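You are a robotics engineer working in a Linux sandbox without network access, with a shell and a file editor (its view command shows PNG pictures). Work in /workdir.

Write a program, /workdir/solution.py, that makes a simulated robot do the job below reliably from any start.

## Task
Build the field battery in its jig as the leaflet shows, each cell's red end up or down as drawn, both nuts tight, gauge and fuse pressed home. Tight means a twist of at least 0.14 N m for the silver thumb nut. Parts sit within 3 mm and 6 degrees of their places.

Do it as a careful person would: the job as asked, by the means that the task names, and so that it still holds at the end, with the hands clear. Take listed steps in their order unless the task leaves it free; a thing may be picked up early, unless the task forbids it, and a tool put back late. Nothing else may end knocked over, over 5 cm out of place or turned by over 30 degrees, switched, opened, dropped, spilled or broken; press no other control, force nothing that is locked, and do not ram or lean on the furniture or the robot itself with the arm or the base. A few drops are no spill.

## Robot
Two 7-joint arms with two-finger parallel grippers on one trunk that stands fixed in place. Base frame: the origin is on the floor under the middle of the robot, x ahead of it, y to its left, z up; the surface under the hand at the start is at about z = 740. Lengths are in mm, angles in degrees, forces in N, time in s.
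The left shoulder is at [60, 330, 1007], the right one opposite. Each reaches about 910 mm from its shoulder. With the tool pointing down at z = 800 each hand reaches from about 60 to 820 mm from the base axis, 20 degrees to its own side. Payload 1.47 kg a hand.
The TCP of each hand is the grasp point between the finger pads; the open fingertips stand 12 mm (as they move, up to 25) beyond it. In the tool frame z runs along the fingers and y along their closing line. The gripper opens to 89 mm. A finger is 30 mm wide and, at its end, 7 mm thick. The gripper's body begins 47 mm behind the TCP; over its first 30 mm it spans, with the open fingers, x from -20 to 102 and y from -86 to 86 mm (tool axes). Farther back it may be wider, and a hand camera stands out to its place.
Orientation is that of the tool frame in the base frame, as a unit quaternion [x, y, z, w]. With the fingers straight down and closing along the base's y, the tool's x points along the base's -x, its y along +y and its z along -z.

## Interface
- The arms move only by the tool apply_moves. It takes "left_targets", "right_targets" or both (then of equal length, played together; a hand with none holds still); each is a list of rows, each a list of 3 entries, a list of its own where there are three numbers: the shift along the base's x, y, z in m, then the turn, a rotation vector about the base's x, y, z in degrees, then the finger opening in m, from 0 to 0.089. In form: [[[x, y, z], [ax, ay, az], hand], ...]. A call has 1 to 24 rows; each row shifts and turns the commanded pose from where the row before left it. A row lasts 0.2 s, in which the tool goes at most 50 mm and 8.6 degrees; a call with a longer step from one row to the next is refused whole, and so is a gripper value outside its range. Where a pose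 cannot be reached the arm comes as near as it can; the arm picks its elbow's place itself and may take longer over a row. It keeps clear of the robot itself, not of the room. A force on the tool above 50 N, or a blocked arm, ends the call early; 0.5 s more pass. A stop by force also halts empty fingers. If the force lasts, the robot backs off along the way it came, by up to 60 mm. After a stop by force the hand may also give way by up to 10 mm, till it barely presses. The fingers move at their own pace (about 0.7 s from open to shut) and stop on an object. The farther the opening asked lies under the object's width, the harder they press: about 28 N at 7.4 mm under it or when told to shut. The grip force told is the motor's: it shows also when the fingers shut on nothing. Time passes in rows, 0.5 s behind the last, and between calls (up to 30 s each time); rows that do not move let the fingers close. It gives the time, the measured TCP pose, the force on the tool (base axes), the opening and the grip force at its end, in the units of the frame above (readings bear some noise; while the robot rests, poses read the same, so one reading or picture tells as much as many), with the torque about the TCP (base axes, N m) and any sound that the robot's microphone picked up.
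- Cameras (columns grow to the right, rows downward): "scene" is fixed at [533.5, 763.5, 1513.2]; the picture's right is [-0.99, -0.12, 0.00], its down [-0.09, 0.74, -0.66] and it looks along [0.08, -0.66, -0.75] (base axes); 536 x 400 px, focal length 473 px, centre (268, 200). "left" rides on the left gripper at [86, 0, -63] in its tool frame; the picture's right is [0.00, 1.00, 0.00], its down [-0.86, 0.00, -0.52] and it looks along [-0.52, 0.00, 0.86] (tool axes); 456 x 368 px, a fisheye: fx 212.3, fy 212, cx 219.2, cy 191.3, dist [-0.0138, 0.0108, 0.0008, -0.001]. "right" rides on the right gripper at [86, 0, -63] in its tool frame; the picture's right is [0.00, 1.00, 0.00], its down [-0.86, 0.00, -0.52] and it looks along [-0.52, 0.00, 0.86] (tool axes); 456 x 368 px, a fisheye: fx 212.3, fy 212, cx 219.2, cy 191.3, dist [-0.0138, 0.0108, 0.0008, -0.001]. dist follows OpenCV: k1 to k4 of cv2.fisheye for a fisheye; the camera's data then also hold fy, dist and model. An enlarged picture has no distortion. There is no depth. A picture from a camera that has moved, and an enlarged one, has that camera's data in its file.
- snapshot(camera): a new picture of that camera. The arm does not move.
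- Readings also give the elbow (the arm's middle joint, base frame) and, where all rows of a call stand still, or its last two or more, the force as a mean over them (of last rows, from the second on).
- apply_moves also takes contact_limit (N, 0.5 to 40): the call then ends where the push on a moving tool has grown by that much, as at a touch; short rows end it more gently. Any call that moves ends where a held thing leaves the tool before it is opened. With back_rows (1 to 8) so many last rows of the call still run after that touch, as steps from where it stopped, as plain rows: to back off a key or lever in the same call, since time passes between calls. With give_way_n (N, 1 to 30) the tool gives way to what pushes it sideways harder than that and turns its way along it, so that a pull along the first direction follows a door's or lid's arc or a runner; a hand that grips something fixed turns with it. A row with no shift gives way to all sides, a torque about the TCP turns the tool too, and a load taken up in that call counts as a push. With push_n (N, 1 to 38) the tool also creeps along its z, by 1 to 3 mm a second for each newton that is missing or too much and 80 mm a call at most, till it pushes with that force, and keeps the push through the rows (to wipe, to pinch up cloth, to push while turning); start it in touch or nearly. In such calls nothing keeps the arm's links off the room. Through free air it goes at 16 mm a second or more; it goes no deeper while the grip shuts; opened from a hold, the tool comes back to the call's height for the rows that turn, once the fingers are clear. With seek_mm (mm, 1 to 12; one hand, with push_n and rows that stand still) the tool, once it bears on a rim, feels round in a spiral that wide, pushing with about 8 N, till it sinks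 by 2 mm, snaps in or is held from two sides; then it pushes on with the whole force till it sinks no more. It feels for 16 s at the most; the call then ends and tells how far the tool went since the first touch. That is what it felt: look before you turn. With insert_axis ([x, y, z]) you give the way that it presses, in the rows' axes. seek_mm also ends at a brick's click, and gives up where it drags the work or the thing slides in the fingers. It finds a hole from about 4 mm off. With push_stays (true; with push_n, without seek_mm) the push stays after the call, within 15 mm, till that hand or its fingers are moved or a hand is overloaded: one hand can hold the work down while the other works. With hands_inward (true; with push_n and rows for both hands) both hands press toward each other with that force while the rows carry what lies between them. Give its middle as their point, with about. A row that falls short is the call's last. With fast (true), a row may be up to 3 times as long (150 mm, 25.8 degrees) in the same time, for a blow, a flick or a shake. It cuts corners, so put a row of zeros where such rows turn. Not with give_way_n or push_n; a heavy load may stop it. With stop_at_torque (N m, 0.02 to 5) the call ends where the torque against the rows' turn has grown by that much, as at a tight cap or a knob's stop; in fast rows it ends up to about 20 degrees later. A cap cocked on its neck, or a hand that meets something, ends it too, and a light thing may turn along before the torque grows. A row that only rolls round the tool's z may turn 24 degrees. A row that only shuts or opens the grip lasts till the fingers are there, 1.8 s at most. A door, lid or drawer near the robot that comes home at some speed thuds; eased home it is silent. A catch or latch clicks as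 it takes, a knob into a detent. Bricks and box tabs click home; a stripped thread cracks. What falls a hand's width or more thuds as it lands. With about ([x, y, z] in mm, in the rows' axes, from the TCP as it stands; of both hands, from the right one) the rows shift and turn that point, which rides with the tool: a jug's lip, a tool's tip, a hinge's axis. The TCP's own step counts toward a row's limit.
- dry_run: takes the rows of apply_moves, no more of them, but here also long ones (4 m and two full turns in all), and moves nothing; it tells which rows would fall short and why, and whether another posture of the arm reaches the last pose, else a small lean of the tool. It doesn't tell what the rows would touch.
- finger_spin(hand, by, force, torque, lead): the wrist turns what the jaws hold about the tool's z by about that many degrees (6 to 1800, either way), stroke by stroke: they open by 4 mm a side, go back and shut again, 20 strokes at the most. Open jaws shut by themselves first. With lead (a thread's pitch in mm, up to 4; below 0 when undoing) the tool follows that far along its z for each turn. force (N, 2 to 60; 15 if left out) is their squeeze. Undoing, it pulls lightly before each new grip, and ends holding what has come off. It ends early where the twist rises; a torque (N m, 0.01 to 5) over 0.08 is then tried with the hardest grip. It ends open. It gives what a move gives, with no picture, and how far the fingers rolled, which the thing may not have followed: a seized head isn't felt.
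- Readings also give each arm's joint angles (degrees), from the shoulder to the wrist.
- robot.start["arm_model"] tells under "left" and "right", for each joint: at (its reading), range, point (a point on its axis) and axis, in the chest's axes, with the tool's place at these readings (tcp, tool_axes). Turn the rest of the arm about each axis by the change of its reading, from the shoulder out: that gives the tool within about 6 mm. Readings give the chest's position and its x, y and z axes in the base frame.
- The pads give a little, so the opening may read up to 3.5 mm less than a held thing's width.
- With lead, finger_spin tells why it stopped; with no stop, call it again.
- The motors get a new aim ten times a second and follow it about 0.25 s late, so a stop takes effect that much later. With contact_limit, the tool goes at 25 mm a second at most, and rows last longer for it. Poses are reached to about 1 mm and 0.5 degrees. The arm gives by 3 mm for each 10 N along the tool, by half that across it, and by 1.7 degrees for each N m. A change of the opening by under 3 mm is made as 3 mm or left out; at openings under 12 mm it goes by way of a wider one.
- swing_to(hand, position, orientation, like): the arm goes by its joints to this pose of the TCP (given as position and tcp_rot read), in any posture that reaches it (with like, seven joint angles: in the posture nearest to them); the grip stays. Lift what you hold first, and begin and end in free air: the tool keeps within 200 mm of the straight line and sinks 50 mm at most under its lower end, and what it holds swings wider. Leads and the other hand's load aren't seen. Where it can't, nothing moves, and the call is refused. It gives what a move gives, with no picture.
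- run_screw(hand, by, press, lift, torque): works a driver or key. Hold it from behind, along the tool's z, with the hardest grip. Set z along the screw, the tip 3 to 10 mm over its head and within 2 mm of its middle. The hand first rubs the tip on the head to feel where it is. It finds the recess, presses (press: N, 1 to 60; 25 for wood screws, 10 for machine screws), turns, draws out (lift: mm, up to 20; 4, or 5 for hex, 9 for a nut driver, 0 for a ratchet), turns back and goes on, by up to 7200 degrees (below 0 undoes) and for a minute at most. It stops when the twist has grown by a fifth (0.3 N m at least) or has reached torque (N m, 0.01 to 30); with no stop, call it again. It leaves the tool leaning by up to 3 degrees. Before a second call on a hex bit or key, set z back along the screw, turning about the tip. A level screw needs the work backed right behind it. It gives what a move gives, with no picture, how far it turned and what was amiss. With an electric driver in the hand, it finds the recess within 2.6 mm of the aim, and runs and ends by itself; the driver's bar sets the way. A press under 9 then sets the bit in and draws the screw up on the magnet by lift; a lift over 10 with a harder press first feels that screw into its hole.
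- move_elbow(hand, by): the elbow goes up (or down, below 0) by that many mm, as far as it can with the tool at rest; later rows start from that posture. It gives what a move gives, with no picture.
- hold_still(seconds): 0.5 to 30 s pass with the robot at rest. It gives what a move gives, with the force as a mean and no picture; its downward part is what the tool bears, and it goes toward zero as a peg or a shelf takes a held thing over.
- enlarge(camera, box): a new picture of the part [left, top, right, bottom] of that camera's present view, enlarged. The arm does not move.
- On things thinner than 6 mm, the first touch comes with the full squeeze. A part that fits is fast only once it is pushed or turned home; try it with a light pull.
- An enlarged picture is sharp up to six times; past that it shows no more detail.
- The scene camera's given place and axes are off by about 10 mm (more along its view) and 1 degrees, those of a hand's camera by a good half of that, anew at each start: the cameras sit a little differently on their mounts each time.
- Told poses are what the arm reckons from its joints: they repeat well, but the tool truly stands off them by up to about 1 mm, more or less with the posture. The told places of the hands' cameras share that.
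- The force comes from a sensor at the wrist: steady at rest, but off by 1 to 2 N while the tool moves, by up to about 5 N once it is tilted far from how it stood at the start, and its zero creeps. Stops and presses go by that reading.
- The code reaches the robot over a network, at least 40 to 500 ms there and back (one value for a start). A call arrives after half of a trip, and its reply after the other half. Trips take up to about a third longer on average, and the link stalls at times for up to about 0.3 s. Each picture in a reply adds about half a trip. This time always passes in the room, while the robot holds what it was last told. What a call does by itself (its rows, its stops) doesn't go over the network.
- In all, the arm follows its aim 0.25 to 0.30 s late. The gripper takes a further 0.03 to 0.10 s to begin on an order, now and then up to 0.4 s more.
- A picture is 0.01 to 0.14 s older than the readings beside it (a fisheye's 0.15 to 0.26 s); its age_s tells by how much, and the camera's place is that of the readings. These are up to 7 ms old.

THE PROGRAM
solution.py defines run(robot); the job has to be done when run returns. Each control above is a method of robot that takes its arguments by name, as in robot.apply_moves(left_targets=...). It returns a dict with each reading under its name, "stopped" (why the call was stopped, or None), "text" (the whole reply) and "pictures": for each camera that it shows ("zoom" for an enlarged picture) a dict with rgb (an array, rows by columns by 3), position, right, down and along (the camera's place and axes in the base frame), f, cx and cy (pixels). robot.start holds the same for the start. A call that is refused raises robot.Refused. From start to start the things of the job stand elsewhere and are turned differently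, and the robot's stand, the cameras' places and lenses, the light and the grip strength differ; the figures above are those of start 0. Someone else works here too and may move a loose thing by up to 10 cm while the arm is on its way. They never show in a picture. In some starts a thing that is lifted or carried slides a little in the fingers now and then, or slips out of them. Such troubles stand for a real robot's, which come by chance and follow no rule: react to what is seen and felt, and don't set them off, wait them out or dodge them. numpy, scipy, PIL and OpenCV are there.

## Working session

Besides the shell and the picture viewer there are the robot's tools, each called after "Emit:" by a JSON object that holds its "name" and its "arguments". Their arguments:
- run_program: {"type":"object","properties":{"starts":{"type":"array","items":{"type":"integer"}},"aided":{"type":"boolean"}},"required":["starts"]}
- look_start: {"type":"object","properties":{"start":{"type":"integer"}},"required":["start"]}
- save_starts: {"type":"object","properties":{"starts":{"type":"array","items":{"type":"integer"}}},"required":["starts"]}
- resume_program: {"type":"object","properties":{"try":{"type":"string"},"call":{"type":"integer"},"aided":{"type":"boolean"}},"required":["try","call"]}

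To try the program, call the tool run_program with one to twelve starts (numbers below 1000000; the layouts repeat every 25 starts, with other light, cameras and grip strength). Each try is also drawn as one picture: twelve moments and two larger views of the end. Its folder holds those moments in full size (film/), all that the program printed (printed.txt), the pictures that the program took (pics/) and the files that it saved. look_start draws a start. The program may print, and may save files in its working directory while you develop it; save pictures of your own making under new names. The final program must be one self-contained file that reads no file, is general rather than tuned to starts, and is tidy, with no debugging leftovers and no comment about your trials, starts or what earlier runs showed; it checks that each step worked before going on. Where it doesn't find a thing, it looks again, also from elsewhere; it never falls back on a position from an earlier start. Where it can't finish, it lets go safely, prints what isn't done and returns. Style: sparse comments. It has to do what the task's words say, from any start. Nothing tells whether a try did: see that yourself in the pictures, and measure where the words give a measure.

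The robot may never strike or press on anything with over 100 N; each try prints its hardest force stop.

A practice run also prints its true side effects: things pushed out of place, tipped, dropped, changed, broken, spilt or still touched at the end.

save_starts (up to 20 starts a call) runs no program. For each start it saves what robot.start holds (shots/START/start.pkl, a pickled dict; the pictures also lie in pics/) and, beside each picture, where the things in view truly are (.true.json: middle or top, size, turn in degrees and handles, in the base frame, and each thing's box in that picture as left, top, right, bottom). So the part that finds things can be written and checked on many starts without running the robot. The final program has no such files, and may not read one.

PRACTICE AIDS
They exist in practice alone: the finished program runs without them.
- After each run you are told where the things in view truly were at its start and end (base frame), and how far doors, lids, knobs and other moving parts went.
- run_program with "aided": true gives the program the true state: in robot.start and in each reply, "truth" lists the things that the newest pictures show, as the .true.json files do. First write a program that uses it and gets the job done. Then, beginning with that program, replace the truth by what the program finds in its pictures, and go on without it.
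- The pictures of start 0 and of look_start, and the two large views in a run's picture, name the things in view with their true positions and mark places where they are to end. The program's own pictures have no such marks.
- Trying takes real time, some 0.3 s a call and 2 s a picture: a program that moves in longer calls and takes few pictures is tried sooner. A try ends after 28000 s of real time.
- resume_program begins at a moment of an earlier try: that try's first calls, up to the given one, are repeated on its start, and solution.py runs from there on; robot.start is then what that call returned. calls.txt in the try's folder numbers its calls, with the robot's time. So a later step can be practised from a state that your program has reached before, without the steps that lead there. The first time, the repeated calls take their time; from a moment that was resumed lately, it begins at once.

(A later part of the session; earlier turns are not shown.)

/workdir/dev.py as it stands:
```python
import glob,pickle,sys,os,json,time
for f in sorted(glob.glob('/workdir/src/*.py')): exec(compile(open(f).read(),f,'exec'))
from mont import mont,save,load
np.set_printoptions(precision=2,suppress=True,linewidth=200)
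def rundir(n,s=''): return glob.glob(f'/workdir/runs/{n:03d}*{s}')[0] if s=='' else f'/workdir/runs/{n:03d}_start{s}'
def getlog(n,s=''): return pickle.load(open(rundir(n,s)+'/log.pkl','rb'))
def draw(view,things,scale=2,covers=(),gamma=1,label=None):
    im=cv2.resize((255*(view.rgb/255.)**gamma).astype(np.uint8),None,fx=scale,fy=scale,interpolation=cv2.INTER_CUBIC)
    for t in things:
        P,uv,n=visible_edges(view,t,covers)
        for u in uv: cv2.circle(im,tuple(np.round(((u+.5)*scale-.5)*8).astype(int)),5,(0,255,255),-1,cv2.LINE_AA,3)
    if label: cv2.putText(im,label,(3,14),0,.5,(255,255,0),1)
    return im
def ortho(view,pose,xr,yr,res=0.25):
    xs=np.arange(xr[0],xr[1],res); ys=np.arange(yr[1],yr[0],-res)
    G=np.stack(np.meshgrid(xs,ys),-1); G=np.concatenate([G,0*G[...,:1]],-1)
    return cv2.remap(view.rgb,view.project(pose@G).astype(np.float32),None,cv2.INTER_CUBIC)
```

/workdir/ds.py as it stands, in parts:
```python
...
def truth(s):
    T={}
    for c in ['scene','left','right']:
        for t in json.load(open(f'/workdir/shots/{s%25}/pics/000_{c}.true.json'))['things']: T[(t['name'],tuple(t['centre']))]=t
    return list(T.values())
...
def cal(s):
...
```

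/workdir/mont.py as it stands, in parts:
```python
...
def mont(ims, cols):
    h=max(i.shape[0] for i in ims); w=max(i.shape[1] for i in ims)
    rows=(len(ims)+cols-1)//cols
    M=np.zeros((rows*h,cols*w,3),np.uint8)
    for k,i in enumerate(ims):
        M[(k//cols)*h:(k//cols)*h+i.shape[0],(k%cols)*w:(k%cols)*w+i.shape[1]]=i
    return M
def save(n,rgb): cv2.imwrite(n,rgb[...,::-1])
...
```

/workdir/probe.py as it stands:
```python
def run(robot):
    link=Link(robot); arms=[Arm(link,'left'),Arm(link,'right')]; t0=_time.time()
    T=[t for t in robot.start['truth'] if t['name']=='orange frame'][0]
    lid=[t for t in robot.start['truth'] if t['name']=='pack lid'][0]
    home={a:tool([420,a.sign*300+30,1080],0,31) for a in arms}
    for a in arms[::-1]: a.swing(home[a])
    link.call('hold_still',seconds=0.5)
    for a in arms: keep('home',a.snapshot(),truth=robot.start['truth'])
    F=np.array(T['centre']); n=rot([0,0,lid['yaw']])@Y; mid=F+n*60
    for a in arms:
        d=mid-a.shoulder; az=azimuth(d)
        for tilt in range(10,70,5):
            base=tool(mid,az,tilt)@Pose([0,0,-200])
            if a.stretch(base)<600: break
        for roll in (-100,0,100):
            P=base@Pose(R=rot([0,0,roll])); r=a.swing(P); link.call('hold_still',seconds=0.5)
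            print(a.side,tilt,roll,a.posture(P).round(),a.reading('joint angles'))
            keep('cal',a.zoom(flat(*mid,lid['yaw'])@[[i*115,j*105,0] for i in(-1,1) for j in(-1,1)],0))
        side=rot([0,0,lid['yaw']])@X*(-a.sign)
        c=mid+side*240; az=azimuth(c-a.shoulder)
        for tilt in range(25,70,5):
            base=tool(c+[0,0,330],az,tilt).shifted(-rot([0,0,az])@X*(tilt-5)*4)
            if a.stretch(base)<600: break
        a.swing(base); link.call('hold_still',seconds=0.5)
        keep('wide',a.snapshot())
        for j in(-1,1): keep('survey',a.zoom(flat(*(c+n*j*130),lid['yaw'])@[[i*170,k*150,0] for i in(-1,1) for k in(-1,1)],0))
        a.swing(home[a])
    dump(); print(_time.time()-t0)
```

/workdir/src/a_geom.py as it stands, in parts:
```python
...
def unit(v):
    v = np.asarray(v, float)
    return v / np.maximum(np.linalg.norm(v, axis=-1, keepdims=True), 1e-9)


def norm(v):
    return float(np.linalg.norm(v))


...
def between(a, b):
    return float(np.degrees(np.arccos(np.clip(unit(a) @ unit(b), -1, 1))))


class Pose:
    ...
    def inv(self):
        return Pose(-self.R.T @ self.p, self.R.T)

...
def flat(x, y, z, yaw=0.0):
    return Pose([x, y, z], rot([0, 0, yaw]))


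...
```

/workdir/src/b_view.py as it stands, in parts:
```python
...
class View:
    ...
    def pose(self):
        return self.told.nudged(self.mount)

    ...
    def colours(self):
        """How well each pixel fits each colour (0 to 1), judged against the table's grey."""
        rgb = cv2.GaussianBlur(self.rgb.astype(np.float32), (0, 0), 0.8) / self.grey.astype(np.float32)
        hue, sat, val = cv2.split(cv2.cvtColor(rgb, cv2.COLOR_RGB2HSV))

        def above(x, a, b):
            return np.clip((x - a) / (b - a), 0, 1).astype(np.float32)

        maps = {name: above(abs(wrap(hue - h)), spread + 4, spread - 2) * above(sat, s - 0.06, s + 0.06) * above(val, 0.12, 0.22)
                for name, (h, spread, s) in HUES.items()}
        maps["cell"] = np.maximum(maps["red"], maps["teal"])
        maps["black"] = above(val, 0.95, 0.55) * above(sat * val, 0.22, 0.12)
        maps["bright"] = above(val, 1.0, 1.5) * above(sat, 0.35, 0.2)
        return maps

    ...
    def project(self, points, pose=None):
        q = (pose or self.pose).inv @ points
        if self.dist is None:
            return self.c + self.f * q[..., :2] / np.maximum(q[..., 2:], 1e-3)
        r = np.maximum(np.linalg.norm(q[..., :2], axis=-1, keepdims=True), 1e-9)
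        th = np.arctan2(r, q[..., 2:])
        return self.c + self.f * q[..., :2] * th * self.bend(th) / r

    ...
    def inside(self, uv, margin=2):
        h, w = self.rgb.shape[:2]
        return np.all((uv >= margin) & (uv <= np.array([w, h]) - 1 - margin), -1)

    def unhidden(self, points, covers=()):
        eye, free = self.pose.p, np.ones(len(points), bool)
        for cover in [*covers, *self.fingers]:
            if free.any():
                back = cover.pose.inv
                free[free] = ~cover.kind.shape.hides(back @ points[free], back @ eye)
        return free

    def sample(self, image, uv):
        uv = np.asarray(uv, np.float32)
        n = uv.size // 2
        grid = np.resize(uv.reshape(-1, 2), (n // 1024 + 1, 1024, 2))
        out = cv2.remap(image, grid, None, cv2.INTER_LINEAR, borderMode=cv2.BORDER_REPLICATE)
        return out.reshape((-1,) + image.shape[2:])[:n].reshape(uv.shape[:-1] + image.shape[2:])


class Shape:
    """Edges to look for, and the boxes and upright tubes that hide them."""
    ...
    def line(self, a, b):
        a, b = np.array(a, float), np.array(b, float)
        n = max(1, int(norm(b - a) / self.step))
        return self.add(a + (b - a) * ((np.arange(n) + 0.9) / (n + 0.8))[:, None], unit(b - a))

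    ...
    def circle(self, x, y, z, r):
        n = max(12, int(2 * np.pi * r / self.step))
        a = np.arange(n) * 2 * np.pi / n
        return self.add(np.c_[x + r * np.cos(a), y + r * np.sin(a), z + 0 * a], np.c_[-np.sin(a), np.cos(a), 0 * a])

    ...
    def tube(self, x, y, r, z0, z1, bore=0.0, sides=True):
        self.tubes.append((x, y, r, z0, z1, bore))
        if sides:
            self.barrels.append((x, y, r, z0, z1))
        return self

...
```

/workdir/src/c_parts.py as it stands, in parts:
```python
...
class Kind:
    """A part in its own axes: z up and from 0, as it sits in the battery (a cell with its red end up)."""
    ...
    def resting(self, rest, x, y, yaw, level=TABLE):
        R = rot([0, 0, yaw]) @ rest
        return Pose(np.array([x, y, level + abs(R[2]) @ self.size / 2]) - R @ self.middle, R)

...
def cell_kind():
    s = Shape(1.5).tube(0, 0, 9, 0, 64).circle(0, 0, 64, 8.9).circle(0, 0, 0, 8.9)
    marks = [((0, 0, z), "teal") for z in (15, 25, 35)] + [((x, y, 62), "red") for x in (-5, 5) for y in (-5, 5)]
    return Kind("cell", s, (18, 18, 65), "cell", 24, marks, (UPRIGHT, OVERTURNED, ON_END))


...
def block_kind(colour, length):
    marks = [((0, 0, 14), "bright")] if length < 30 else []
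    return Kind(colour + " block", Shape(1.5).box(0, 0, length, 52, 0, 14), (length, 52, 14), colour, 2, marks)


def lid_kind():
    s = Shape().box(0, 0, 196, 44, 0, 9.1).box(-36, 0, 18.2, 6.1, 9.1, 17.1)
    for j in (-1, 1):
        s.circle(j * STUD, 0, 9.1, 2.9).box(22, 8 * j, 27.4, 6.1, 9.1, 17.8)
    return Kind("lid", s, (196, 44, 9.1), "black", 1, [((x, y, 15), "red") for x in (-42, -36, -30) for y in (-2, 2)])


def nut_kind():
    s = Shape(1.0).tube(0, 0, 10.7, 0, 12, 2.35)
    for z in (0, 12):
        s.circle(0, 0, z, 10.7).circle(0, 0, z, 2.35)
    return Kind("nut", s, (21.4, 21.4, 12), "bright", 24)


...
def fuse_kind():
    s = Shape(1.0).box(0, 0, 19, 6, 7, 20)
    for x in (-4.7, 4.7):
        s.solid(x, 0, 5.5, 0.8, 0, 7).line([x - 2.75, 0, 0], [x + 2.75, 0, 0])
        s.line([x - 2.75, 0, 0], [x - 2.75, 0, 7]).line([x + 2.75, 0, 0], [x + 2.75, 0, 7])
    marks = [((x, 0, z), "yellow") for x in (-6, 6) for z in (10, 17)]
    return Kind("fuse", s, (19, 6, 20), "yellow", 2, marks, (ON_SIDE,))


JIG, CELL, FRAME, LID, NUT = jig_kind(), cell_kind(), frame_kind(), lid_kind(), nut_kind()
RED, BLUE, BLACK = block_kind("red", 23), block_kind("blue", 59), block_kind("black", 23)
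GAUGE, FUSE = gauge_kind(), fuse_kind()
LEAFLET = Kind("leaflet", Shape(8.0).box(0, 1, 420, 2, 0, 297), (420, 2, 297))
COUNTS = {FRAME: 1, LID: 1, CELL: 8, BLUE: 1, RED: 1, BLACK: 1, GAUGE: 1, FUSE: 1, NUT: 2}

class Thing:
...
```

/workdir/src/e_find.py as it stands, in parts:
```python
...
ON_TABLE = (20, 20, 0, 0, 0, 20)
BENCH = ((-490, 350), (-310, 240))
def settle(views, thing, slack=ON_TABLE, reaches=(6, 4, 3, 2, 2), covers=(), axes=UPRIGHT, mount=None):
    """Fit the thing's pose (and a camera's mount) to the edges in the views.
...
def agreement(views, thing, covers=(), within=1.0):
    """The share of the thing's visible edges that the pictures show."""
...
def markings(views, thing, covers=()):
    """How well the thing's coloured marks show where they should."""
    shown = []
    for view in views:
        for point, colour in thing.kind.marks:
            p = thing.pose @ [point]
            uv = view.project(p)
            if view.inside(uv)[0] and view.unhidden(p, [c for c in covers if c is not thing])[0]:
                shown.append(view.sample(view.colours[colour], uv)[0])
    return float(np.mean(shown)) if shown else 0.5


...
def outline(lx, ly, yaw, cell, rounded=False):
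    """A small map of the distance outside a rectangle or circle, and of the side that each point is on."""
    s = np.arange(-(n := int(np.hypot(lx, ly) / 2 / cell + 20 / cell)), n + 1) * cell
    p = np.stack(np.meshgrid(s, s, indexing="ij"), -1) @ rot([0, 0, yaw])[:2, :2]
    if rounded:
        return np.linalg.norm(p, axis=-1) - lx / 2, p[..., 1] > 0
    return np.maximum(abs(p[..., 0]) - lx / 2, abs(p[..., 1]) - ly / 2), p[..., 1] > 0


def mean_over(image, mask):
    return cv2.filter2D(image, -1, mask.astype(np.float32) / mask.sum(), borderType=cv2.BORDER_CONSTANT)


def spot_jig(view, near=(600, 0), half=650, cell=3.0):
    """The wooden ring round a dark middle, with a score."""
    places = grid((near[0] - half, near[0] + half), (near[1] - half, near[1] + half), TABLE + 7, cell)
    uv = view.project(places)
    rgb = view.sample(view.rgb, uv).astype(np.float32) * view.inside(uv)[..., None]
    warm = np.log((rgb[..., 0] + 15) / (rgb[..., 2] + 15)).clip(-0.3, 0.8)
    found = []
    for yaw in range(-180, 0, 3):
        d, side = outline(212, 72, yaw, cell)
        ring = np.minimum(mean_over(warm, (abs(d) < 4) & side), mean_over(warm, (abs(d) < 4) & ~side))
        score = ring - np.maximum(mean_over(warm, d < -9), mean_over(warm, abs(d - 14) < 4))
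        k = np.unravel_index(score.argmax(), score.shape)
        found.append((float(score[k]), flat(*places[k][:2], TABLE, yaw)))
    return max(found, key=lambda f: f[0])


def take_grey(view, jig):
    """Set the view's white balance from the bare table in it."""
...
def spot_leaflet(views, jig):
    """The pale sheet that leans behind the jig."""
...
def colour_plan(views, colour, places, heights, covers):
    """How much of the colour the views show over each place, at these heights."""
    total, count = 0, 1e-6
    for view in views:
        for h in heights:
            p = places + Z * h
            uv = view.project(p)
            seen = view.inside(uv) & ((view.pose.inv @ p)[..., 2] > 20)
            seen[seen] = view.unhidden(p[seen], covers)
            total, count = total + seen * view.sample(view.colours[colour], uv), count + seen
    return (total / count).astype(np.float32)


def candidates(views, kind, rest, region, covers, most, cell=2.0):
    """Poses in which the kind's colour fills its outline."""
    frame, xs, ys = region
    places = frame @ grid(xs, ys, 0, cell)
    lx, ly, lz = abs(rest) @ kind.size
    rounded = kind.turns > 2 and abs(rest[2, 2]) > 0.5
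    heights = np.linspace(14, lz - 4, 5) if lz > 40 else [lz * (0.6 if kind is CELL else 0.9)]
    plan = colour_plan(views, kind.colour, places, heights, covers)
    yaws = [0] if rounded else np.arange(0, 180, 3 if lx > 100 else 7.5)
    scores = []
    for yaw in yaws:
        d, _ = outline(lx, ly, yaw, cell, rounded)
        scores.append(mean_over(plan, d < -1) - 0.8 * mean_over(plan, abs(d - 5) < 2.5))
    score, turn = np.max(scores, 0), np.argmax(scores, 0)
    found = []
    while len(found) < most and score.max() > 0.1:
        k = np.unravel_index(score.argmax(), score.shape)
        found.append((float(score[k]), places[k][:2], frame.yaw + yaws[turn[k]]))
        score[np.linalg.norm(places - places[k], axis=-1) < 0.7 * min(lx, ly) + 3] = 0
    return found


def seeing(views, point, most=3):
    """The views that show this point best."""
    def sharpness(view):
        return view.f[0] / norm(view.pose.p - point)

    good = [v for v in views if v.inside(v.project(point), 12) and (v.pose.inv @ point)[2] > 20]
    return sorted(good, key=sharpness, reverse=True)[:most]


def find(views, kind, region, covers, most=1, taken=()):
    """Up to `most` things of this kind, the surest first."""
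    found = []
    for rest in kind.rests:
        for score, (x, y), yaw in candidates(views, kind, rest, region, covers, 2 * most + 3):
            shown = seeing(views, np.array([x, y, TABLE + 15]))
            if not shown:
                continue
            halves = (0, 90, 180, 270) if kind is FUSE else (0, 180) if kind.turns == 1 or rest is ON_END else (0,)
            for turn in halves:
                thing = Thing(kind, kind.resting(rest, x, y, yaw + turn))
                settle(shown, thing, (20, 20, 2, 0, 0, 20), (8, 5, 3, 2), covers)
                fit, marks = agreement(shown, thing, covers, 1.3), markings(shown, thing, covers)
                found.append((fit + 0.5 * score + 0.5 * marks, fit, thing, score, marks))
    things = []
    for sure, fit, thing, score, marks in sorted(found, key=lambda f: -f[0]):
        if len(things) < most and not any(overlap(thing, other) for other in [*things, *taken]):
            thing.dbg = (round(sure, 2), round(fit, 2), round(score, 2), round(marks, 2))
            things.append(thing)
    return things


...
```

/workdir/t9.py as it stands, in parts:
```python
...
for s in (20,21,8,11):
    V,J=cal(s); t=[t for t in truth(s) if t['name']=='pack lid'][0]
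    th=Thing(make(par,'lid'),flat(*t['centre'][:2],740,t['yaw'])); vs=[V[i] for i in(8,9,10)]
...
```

```bash
cd /workdir && cat > t11.py <<'EOF'
from ds import *
V,J=cal(2); T=truth(2)
for v in V: take_grey(v,J)
th=[Thing(CELL,CELL.resting(OVERTURNED if t['tilt']>170 else UPRIGHT,*t['centre'][:2],0,t['foot_top_z'][0])) for t in T if t['name']=='lithium cell']
ims=[draw(V[i],th,1) for i in(5,6,7)]
for i in(5,6,7):
    c=V[i].colours; ims.append((255*np.dstack([c['red'],c['teal'],c['black']])).astype(np.uint8))
save('v/z.png',mont(ims,3))
EOF
python t11.py
```

```text
(no output)
```

View /workdir/v/z.png

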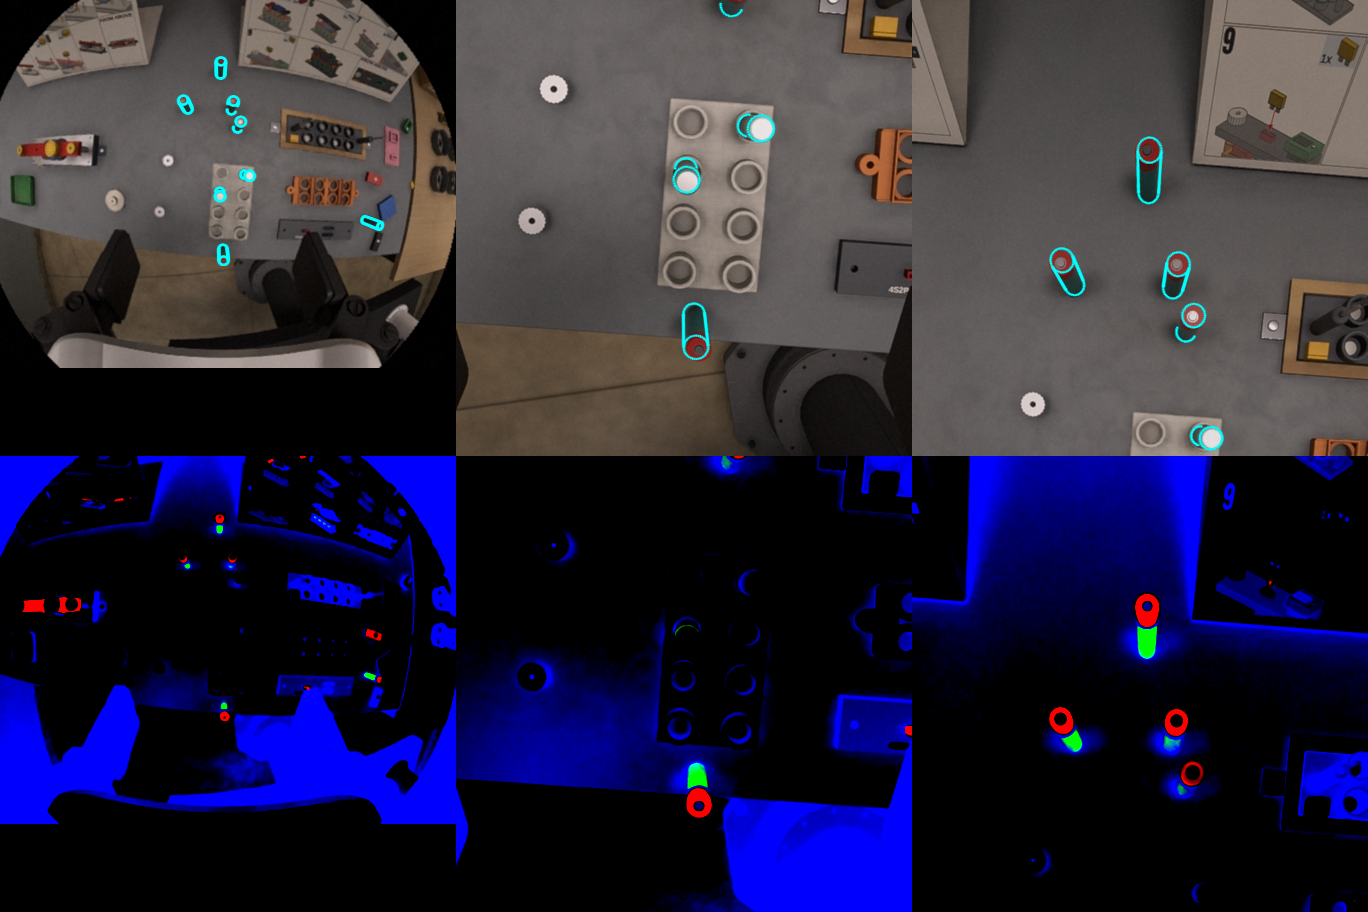

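```bash
cd /workdir && cat > t11.py <<'EOF'
from ds import *
ims=[]
for s,i,xy in((20,4,(560,-136)),(20,10,(560,-136)),(20,3,(648,177)),(8,2,(594,95)),(8,4,(594,95)),(21,4,(645,117)),(21,2,(645,117))):
    V,J=cal(s); v=V[i]; c=np.array([*xy,740.]); d=unit(np.r_[(v.pose.p-c)[:2],0]); n=np.cross(Z,d)
    t=Thing(CELL,flat(*c)); settle([v],t); c=t.pose.p
    o=ortho(v,Pose(c+9*d,np.array([n,Z,d]).T),(-20,20),(-10,100),.25)
    for z in range(0,100,10): cv2.line(o,(0,int((100-z)*4)),(25,int((100-z)*4)),(255,255,0) if z in(0,50) else (0,255,255))
    ims.append(o)
save('v/z.png',mont(ims,7))
EOF
python t11.py
```

```text
(no output)
```

View /workdir/v/z.png

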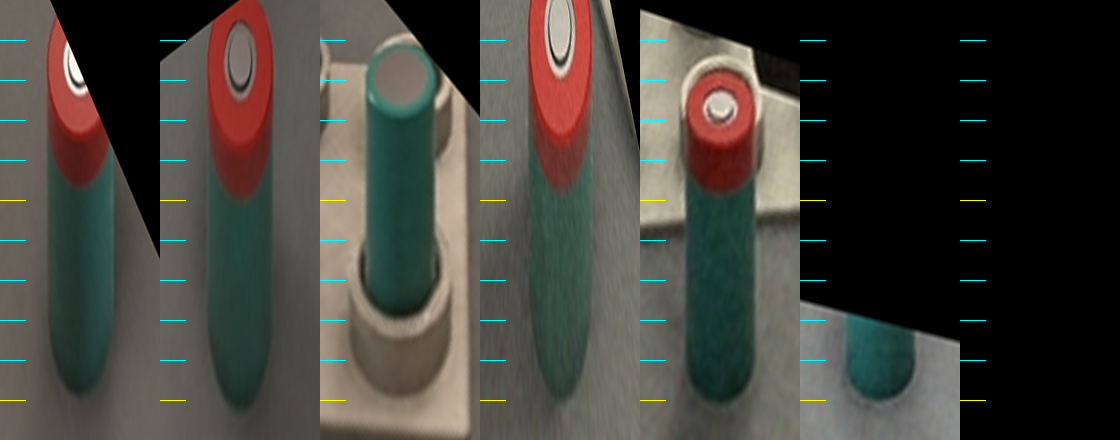

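```bash
cd /workdir && python - <<'EOF'
def sub(f,a,b):
    s=open(f).read(); assert a in s,(f,a); open(f,'w').write(s.replace(a,b))
P='src/c_parts.py'; E='src/e_find.py'
sub(P,'''    s = Shape(1.5).tube(0, 0, 9, 0, 64).circle(0, 0, 64, 8.9).circle(0, 0, 0, 8.9)
    marks = [((0, 0, z), "teal") for z in (15, 25, 35)] + [((x, y, 62), "red") for x in (-5, 5) for y in (-5, 5)]
''','''    s = Shape(1.5).tube(0, 0, 9, 0, 64).circle(0, 0, 52, 9)
    s.circle(0, 0, 63.7, 8.8).circle(0, 0, 64.1, 4.5).circle(0, 0, 0.3, 8.8).circle(0, 0, 0, 6.8)
    marks = []
    for d in (X, Y, -X, -Y):
        marks += [(6.7 * d + 64.1 * Z, "red"), (9.1 * d + 58 * Z, "red"), (3 * d - 0.1 * Z, "grey")]
        marks += [(9.1 * d + z * Z, "teal") for z in (8, 25, 42)]
''')
sub(P,'''[((x, y, 15), "red") for x in (-42, -36, -30) for y in (-2, 2)]''','''[((x, y, 17.2), "red") for x in (-42, -36, -30) for y in (-2, 2)]''')
sub(P,'''    marks = [((x, 0, z), "yellow") for x in (-6, 6) for z in (10, 17)]
''','''    marks = [((x, y, z), "yellow") for x in (-6, 6) for y in (-3, 3) for z in (10, 17)]
    marks += [((x, y, 2), "grey") for x in (-4.7, 4.7) for y in (-0.5, 0.5)]
''')
sub(P,'''marks = [((0, 0, 14), "bright")] if length < 30 else []''','''marks = [((0, 0, 14), "bright" if length < 30 else colour)]''')
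sub(P,'''return Kind("nut", s, (21.4, 21.4, 12), "bright", 24)''','''return Kind("nut", s, (21.4, 21.4, 12), "bright", 24, [((0, 0, z), "black") for z in (0, 12)])''')
sub('src/b_view.py','''        maps["black"] = above(val, 0.95, 0.55) * above(sat * val, 0.22, 0.12)
''','''        maps["grey"] = above(sat, 0.3, 0.15)
        maps["black"] = above(val, 1.3, 0.4) * above(sat * val, 0.25, 0.15)
''')
sub(E,'''            if view.inside(uv)[0] and view.unhidden(p, [c for c in covers if c is not thing])[0]:''','''            if view.inside(uv)[0] and view.unhidden(p, [thing, *covers])[0]:''')
sub(E,'''and of the side that each point is on."""''','''and of the side (0 to 3) each point is on."""''')
sub(E,'''    if rounded:
        return np.linalg.norm(p, axis=-1) - lx / 2, p[..., 1] > 0
    return np.maximum(abs(p[..., 0]) - lx / 2, abs(p[..., 1]) - ly / 2), p[..., 1] > 0
''','''    dx, dy = abs(p[..., 0]) - lx / 2, abs(p[..., 1]) - ly / 2
    side = np.where(dx > dy, p[..., 0] > 0, 2 + (p[..., 1] > 0))
    return np.linalg.norm(p, axis=-1) - lx / 2 if rounded else np.maximum(dx, dy), side
''')
sub(E,'''ring = np.minimum(mean_over(warm, (abs(d) < 4) & side), mean_over(warm, (abs(d) < 4) & ~side))''','''ring = np.minimum(*(mean_over(warm, (abs(d) < 4) & (side == i)) for i in (2, 3)))''')
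sub(E,'''    """How much of the colour the views show over each place, at these heights."""
    total, count = 0, 1e-6
''','''    """How much of the colour the views show over each place; tall things count most where seen from the side."""
    total, count = 0, 0.01
''')
sub(E,'''            total, count = total + seen * view.sample(view.colours[colour], uv), count + seen
''','''            weight = seen * view.f[0] / np.linalg.norm(p - view.pose.p, axis=-1)
            if len(heights) > 1:
                weight = weight * np.clip(np.linalg.norm(unit(p - view.pose.p)[..., :2], axis=-1) - 0.2, 0.02, 0.4)
            total, count = total + weight * view.sample(view.colours[colour], uv), count + weight
''')
sub(E,'''np.linspace(14, lz - 4, 5) if lz > 40''','''np.linspace(6, lz - 4, 6) if lz > 40''')
sub(E,'''        d, _ = outline(lx, ly, yaw, cell, rounded)
        scores.append(mean_over(plan, d < -1) - 0.8 * mean_over(plan, abs(d - 5) < 2.5))
''','''        d, side = outline(lx, ly, yaw, cell, rounded)
        round_it = np.sort([mean_over(plan, (abs(d - 6) < 2.5) & (side == i)) for i in range(4)], 0)
        scores.append(mean_over(plan, d < -1) - (round_it[2] + round_it[3]) / 2)
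''')
sub(E,"score.max() > 0.1:","score.max() > 0.04:")
sub(E,'''    """The views that show this point best."""
    def sharpness(view):
        return view.f[0] / norm(view.pose.p - point)

    good = [v for v in views if v.inside(v.project(point), 12) and (v.pose.inv @ point)[2] > 20]
    return sorted(good, key=sharpness, reverse=True)[:most]
''','''    """The sharpest views of this point, one from each standpoint."""
    good = []
    for v in sorted(views, key=lambda v: norm(v.pose.p - point) / v.f[0]):
        fresh = all(norm(v.told.p - other.told.p) > 20 for other in good)
        if fresh and v.inside(v.project(point), 15) and (v.pose.inv @ point)[2] > 20 and v.unhidden(point[None])[0]:
            good.append(v)
    return good[:most]
''')
sub(E,"settle(shown, thing, (20, 20, 2, 0, 0, 20), (8, 5, 3, 2), covers)","settle(shown, thing, ON_TABLE, (8, 5, 3), covers)\n                settle(shown, thing, (5, 5, 0.1 if kind.size[0] > 100 else 2, 0, 0, 5), (4, 3, 2), covers)")
sub(P,"COUNTS = {FRAME: 1, LID: 1, CELL: 8, BLUE: 1, RED: 1, BLACK: 1, GAUGE: 1, FUSE: 1, NUT: 2}","COUNTS = {FRAME: 1, LID: 1, BLUE: 1, RED: 1, GAUGE: 1, FUSE: 1, CELL: 8, BLACK: 1, NUT: 2}")
sub(E,"fit + 0.5 * score + 0.5 * marks","fit + score + 0.5 * marks")
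EOF
cat > t10.py <<'EOF'
from ds import *
NAMES={'lithium cell':CELL,'orange frame':FRAME,'red contact block':RED,'blue contact block':BLUE,'black contact block':BLACK,'pack lid':LID,'silver thumb nut':NUT,'pack fuse':FUSE}
for s in map(int,sys.argv[1:]):
    V,J=cal(s); T=truth(s); t0=time.time()
    for v in V: take_grey(v,J)
    lf=spot_leaflet([V[i] for i in(0,1,5,11)],J); jig=Thing(JIG,J); q=J.inv@lf.pose
    out=f'{s}'
    views=[V[i] for i in(0,1,3,5,6,7,9,11,12,13)]; taken=[jig]; worst={}
    for k,n in COUNTS.items():
        th=find(views,k,(J,*BENCH),[lf,jig],n+1,taken); taken+=th[:n]
        tt=[t for t in T if NAMES[t['name']] is k]
        for i,t in enumerate(th):
            e=min([np.r_[t.middle-u['centre'],abs(between(t.pose.R[:,2],Z)-u['tilt'])] for u in tt],key=norm) if tt else np.zeros(4)
            if k is LID: e[2]+=4.5
            if i<n and norm(e)>6.5: out+=f' [BAD {k.name} {(J.inv@t.middle).round()[:2]} e{norm(e):.0f} {t.dbg}]'
        out+=f' {k.name[:3]}{th[n-1].dbg[0] if len(th)>=n else "MISSING"}'+(f'>{th[n].dbg[0]}' if len(th)>n else '')
    print(out.replace(', ',','),flush=True)
EOF
cat > both.sh <<'EOF'
#!/bin/bash
export OMP_NUM_THREADS=1 OPENBLAS_NUM_THREADS=1
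(python $1 1 2 4 6 7 8 11 > v/a.txt 2>&1 &  python $1 12 15 17 19 20 21 22 23 > v/b.txt 2>&1; wait); cat v/a.txt v/b.txt
EOF
chmod +x both.sh; time ./both.sh t10.py
```

```text
1 fra1.47>0.8 [BAD lid [249. 217.] e472 (0.76,0.34,0.16,0.5)] lid0.76>0.61 blu2.36 red2.07>0.63 gau1.37>0.32 fus2.12 [BAD cell [-374.  -97.] e151 (1.34,0.8,0.44,0.2)] [BAD cell [-313.  -55.] e114 (1.11,0.82,0.17,0.25)] cel1.11>1.07 [BAD black block [ 220. -296.] e113 (0.76,0.47,0.3,0.0)] bla0.76>0.75 nut1.73>1.15
2 fra1.52>0.79 [BAD lid [237. 218.] e494 (0.64,0.38,0.26,0.0)] lid0.64>0.53 blu2.15 red1.51>0.71 gau1.89 [BAD fuse [325. -81.] e9 (1.75,0.78,0.68,0.58)] fus1.75 [BAD cell [-208. -275.] e8 (1.45,0.82,0.48,0.29)] [BAD cell [-209.  -18.] e9 (1.43,0.88,0.43,0.25)] [BAD cell [-311.   13.] e9 (1.38,0.82,0.41,0.31)] [BAD cell [-250.   99.] e8 (1.31,0.65,0.45,0.42)] [BAD cell [-187. -111.] e10 (1.24,0.79,0.33,0.25)] [BAD cell [-222.   19.] e8 (1.21,0.68,0.4,0.26)] [BAD cell [-235. -154.] e12 (1.19,0.81,0.25,0.27)] cel1.19>0.95 [BAD black block [ 273. -300.] e96 (0.89,0.52,0.37,0.0)] bla0.89>0.77 nut1.6>1.1
4 fra1.61>0.79 [BAD lid [ 295. -284.] e302 (0.51,0.35,0.16,0.0)] lid0.51>0.47 blu2.36 red2.02>0.66 gau0.93 fus1.62 cel1.29>0.98 [BAD black block [-452. -302.] e667 (0.64,0.36,0.28,0.0)] bla0.64 nut1.77>1.09
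6 fra1.5>0.86 [BAD lid [230. 157.] e437 (0.65,0.43,0.22,0.0)] lid0.65>0.59 blu2.31 red1.97>0.59 gau0.6 fus1.94 cel1.25>1.0 [BAD black block [  82. -301.] e280 (0.82,0.56,0.27,0.0)] bla0.82>0.73 nut1.76>1.0
7 fra1.62>0.85 [BAD lid [-13. -65.] e144 (0.67,0.5,0.17,0.0)] lid0.67>0.62 blu2.25 red2.18>0.49 gau1.64>0.35 fus1.95 cel1.31>1.03 [BAD black block [  38. -197.] e142 (0.83,0.57,0.27,0.0)] bla0.83>0.81 nut1.8>1.09
8 [BAD frame [ -29. -125.] e28 (1.32,0.62,0.46,0.5)] fra1.32>0.79 [BAD lid [257. 213.] e500 (0.65,0.2,0.19,0.5)] lid0.65>0.51 blu2.35 red1.87>0.69 gau1.9>1.0 fus1.59 cel1.27>1.02 [BAD black block [-443. -301.] e686 (1.0,0.67,0.33,0.0)] bla1.0>0.91 nut1.8>1.1
11 fra1.61>0.85 [BAD lid [  16. -197.] e21 (0.52,0.36,0.16,0.0)] lid0.52>0.5 blu2.35 red2.01>0.61 gau2.03 fus1.95 [BAD cell [-184. -107.] e7 (1.29,0.74,0.39,0.32)] cel1.26>0.98 [BAD black block [-206. -297.] e485 (0.93,0.53,0.4,0.0)] bla0.93>0.79 nut1.62>1.04
12 fra1.64>0.8 [BAD lid [ 251. -209.] e229 (0.6,0.41,0.19,0.0)] lid0.6>0.55 blu2.35 red2.05>0.66 gau1.96>1.01 fus2.06 cel1.28>0.95 [BAD black block [ 121. -299.] e156 (0.77,0.5,0.26,0.0)] bla0.77>0.68 nut1.69>1.19
15 fra1.42>0.72 [BAD lid [ 226. -291.] e229 (0.59,0.31,0.28,0.0)] lid0.59>0.55 blu2.34 red1.96>0.64 gau1.9>0.34 fus1.98 [BAD cell [-214. -147.] e8 (1.17,0.8,0.29,0.15)] [BAD cell [-247.  -89.] e8 (1.09,0.77,0.23,0.19)] cel1.09>0.99 [BAD black block [-221.  218.] e522 (0.87,0.57,0.3,0.0)] bla0.87>0.83 nut1.65>1.16
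17 fra1.48>0.74 lid1.37>0.6 blu2.36 red2.04>0.56 gau1.93 fus1.99 cel1.29>1.01 [BAD black block [ 293. -303.] e279 (0.96,0.63,0.33,0.0)] bla0.96>0.86 nut1.83>1.06
19 fra1.58>0.81 [BAD lid [312. 145.] e467 (0.61,0.39,0.22,0.0)] lid0.61>0.48 blu2.27 red1.96>0.52 gau1.78>0.53 fus1.5 [BAD cell [-187. -107.] e9 (1.27,0.85,0.26,0.31)] [BAD cell [-235. -148.] e10 (1.27,0.86,0.26,0.3)] cel1.12>1.01 [BAD black block [-454. -301.] e880 (0.83,0.54,0.29,0.0)] bla0.83 nut1.47>1.33
20 fra1.59>0.76 lid1.48>0.76 blu2.35 red1.99>0.68 gau1.89>0.88 fus1.6 cel1.14>1.0 bla1.33>0.87 nut1.88>1.46
21 fra1.54>0.84 [BAD lid [237. 219.] e490 (0.72,0.42,0.3,0.0)] lid0.72>0.71 blu2.35 red1.86>0.78 gau1.78>0.89 fus2.0 [BAD cell [-300. -218.] e10 (1.41,0.86,0.39,0.3)] [BAD cell [-283.  169.] e180 (1.34,0.8,0.38,0.31)] [BAD cell [-277.  -46.] e9 (1.3,0.85,0.34,0.21)] [BAD cell [-187. -113.] e11 (1.25,0.8,0.32,0.27)] [BAD cell [-232. -154.] e11 (1.2,0.76,0.27,0.34)] [BAD cell [-277.  -30.] e8 (1.07,0.8,0.2,0.14)] cel1.07>1.02 bla1.31>1.04 nut1.68>1.35
22 fra1.65>0.84 [BAD lid [ 195. -272.] e154 (0.6,0.35,0.25,0.0)] lid0.6>0.56 blu2.29 red2.03>0.88 gau1.88>0.64 fus1.6 cel1.27>0.99 [BAD black block [-481. -265.] e692 (0.68,0.41,0.27,0.0)] bla0.68>0.65 nut1.75>1.08
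23 fra1.63>0.8 lid1.31>0.54 blu2.36 red2.05>0.63 gau1.9>0.7 fus2.01>0.91 cel1.35>1.12 [BAD black block [-471.  205.] e805 (1.0,0.64,0.31,0.1)] bla1.0>0.9 nut1.81>1.38
real	5m7.557s
user	9m33.163s
sys	0m1.183s
```

```bash
cd /workdir && cat > t11.py <<'EOF'
from ds import *
V,J=cal(2); T=truth(2)
for v in V: take_grey(v,J)
views=[V[i] for i in(0,1,3,5,6,7,9,11,12,13)]
ims=[]
for t in [t for t in T if t['name']=='lithium cell'][:4]:
    th=Thing(CELL,CELL.resting(OVERTURNED if t['tilt']>170 else UPRIGHT,*t['centre'][:2],0,t['foot_top_z'][0]))
    sh=seeing(views,th.middle); a=Thing(CELL,th.pose); settle(sh,a,(5,5,2,0,0,0)); print([V.index(v) for v in sh],a.pose.p-th.pose.p,agreement(sh,a),agreement(sh,th))
    for v in sh:
        im=draw(v,[th],4); u=(v.project(th.middle)*4).astype(int); ims.append(cv2.getRectSubPix(im,(260,260),tuple(map(float,u))))
save('v/z.png',mont(ims,6))
EOF
python t11.py
```

```text
[7, 0, 11] [-5.29  6.15  0.98] 0.7587235828379651 0.2914254223550116
[7, 0, 11] [-0.98  1.76 -1.66] 0.4636118598382749 0.1852974788840569
[6, 0, 11] [-0.92  2.76  0.37] 0.47875031470497953 0.39477745528462566
[7, 0, 11] [-0.19  1.98  0.79] 0.5 0.1967862243613889
```

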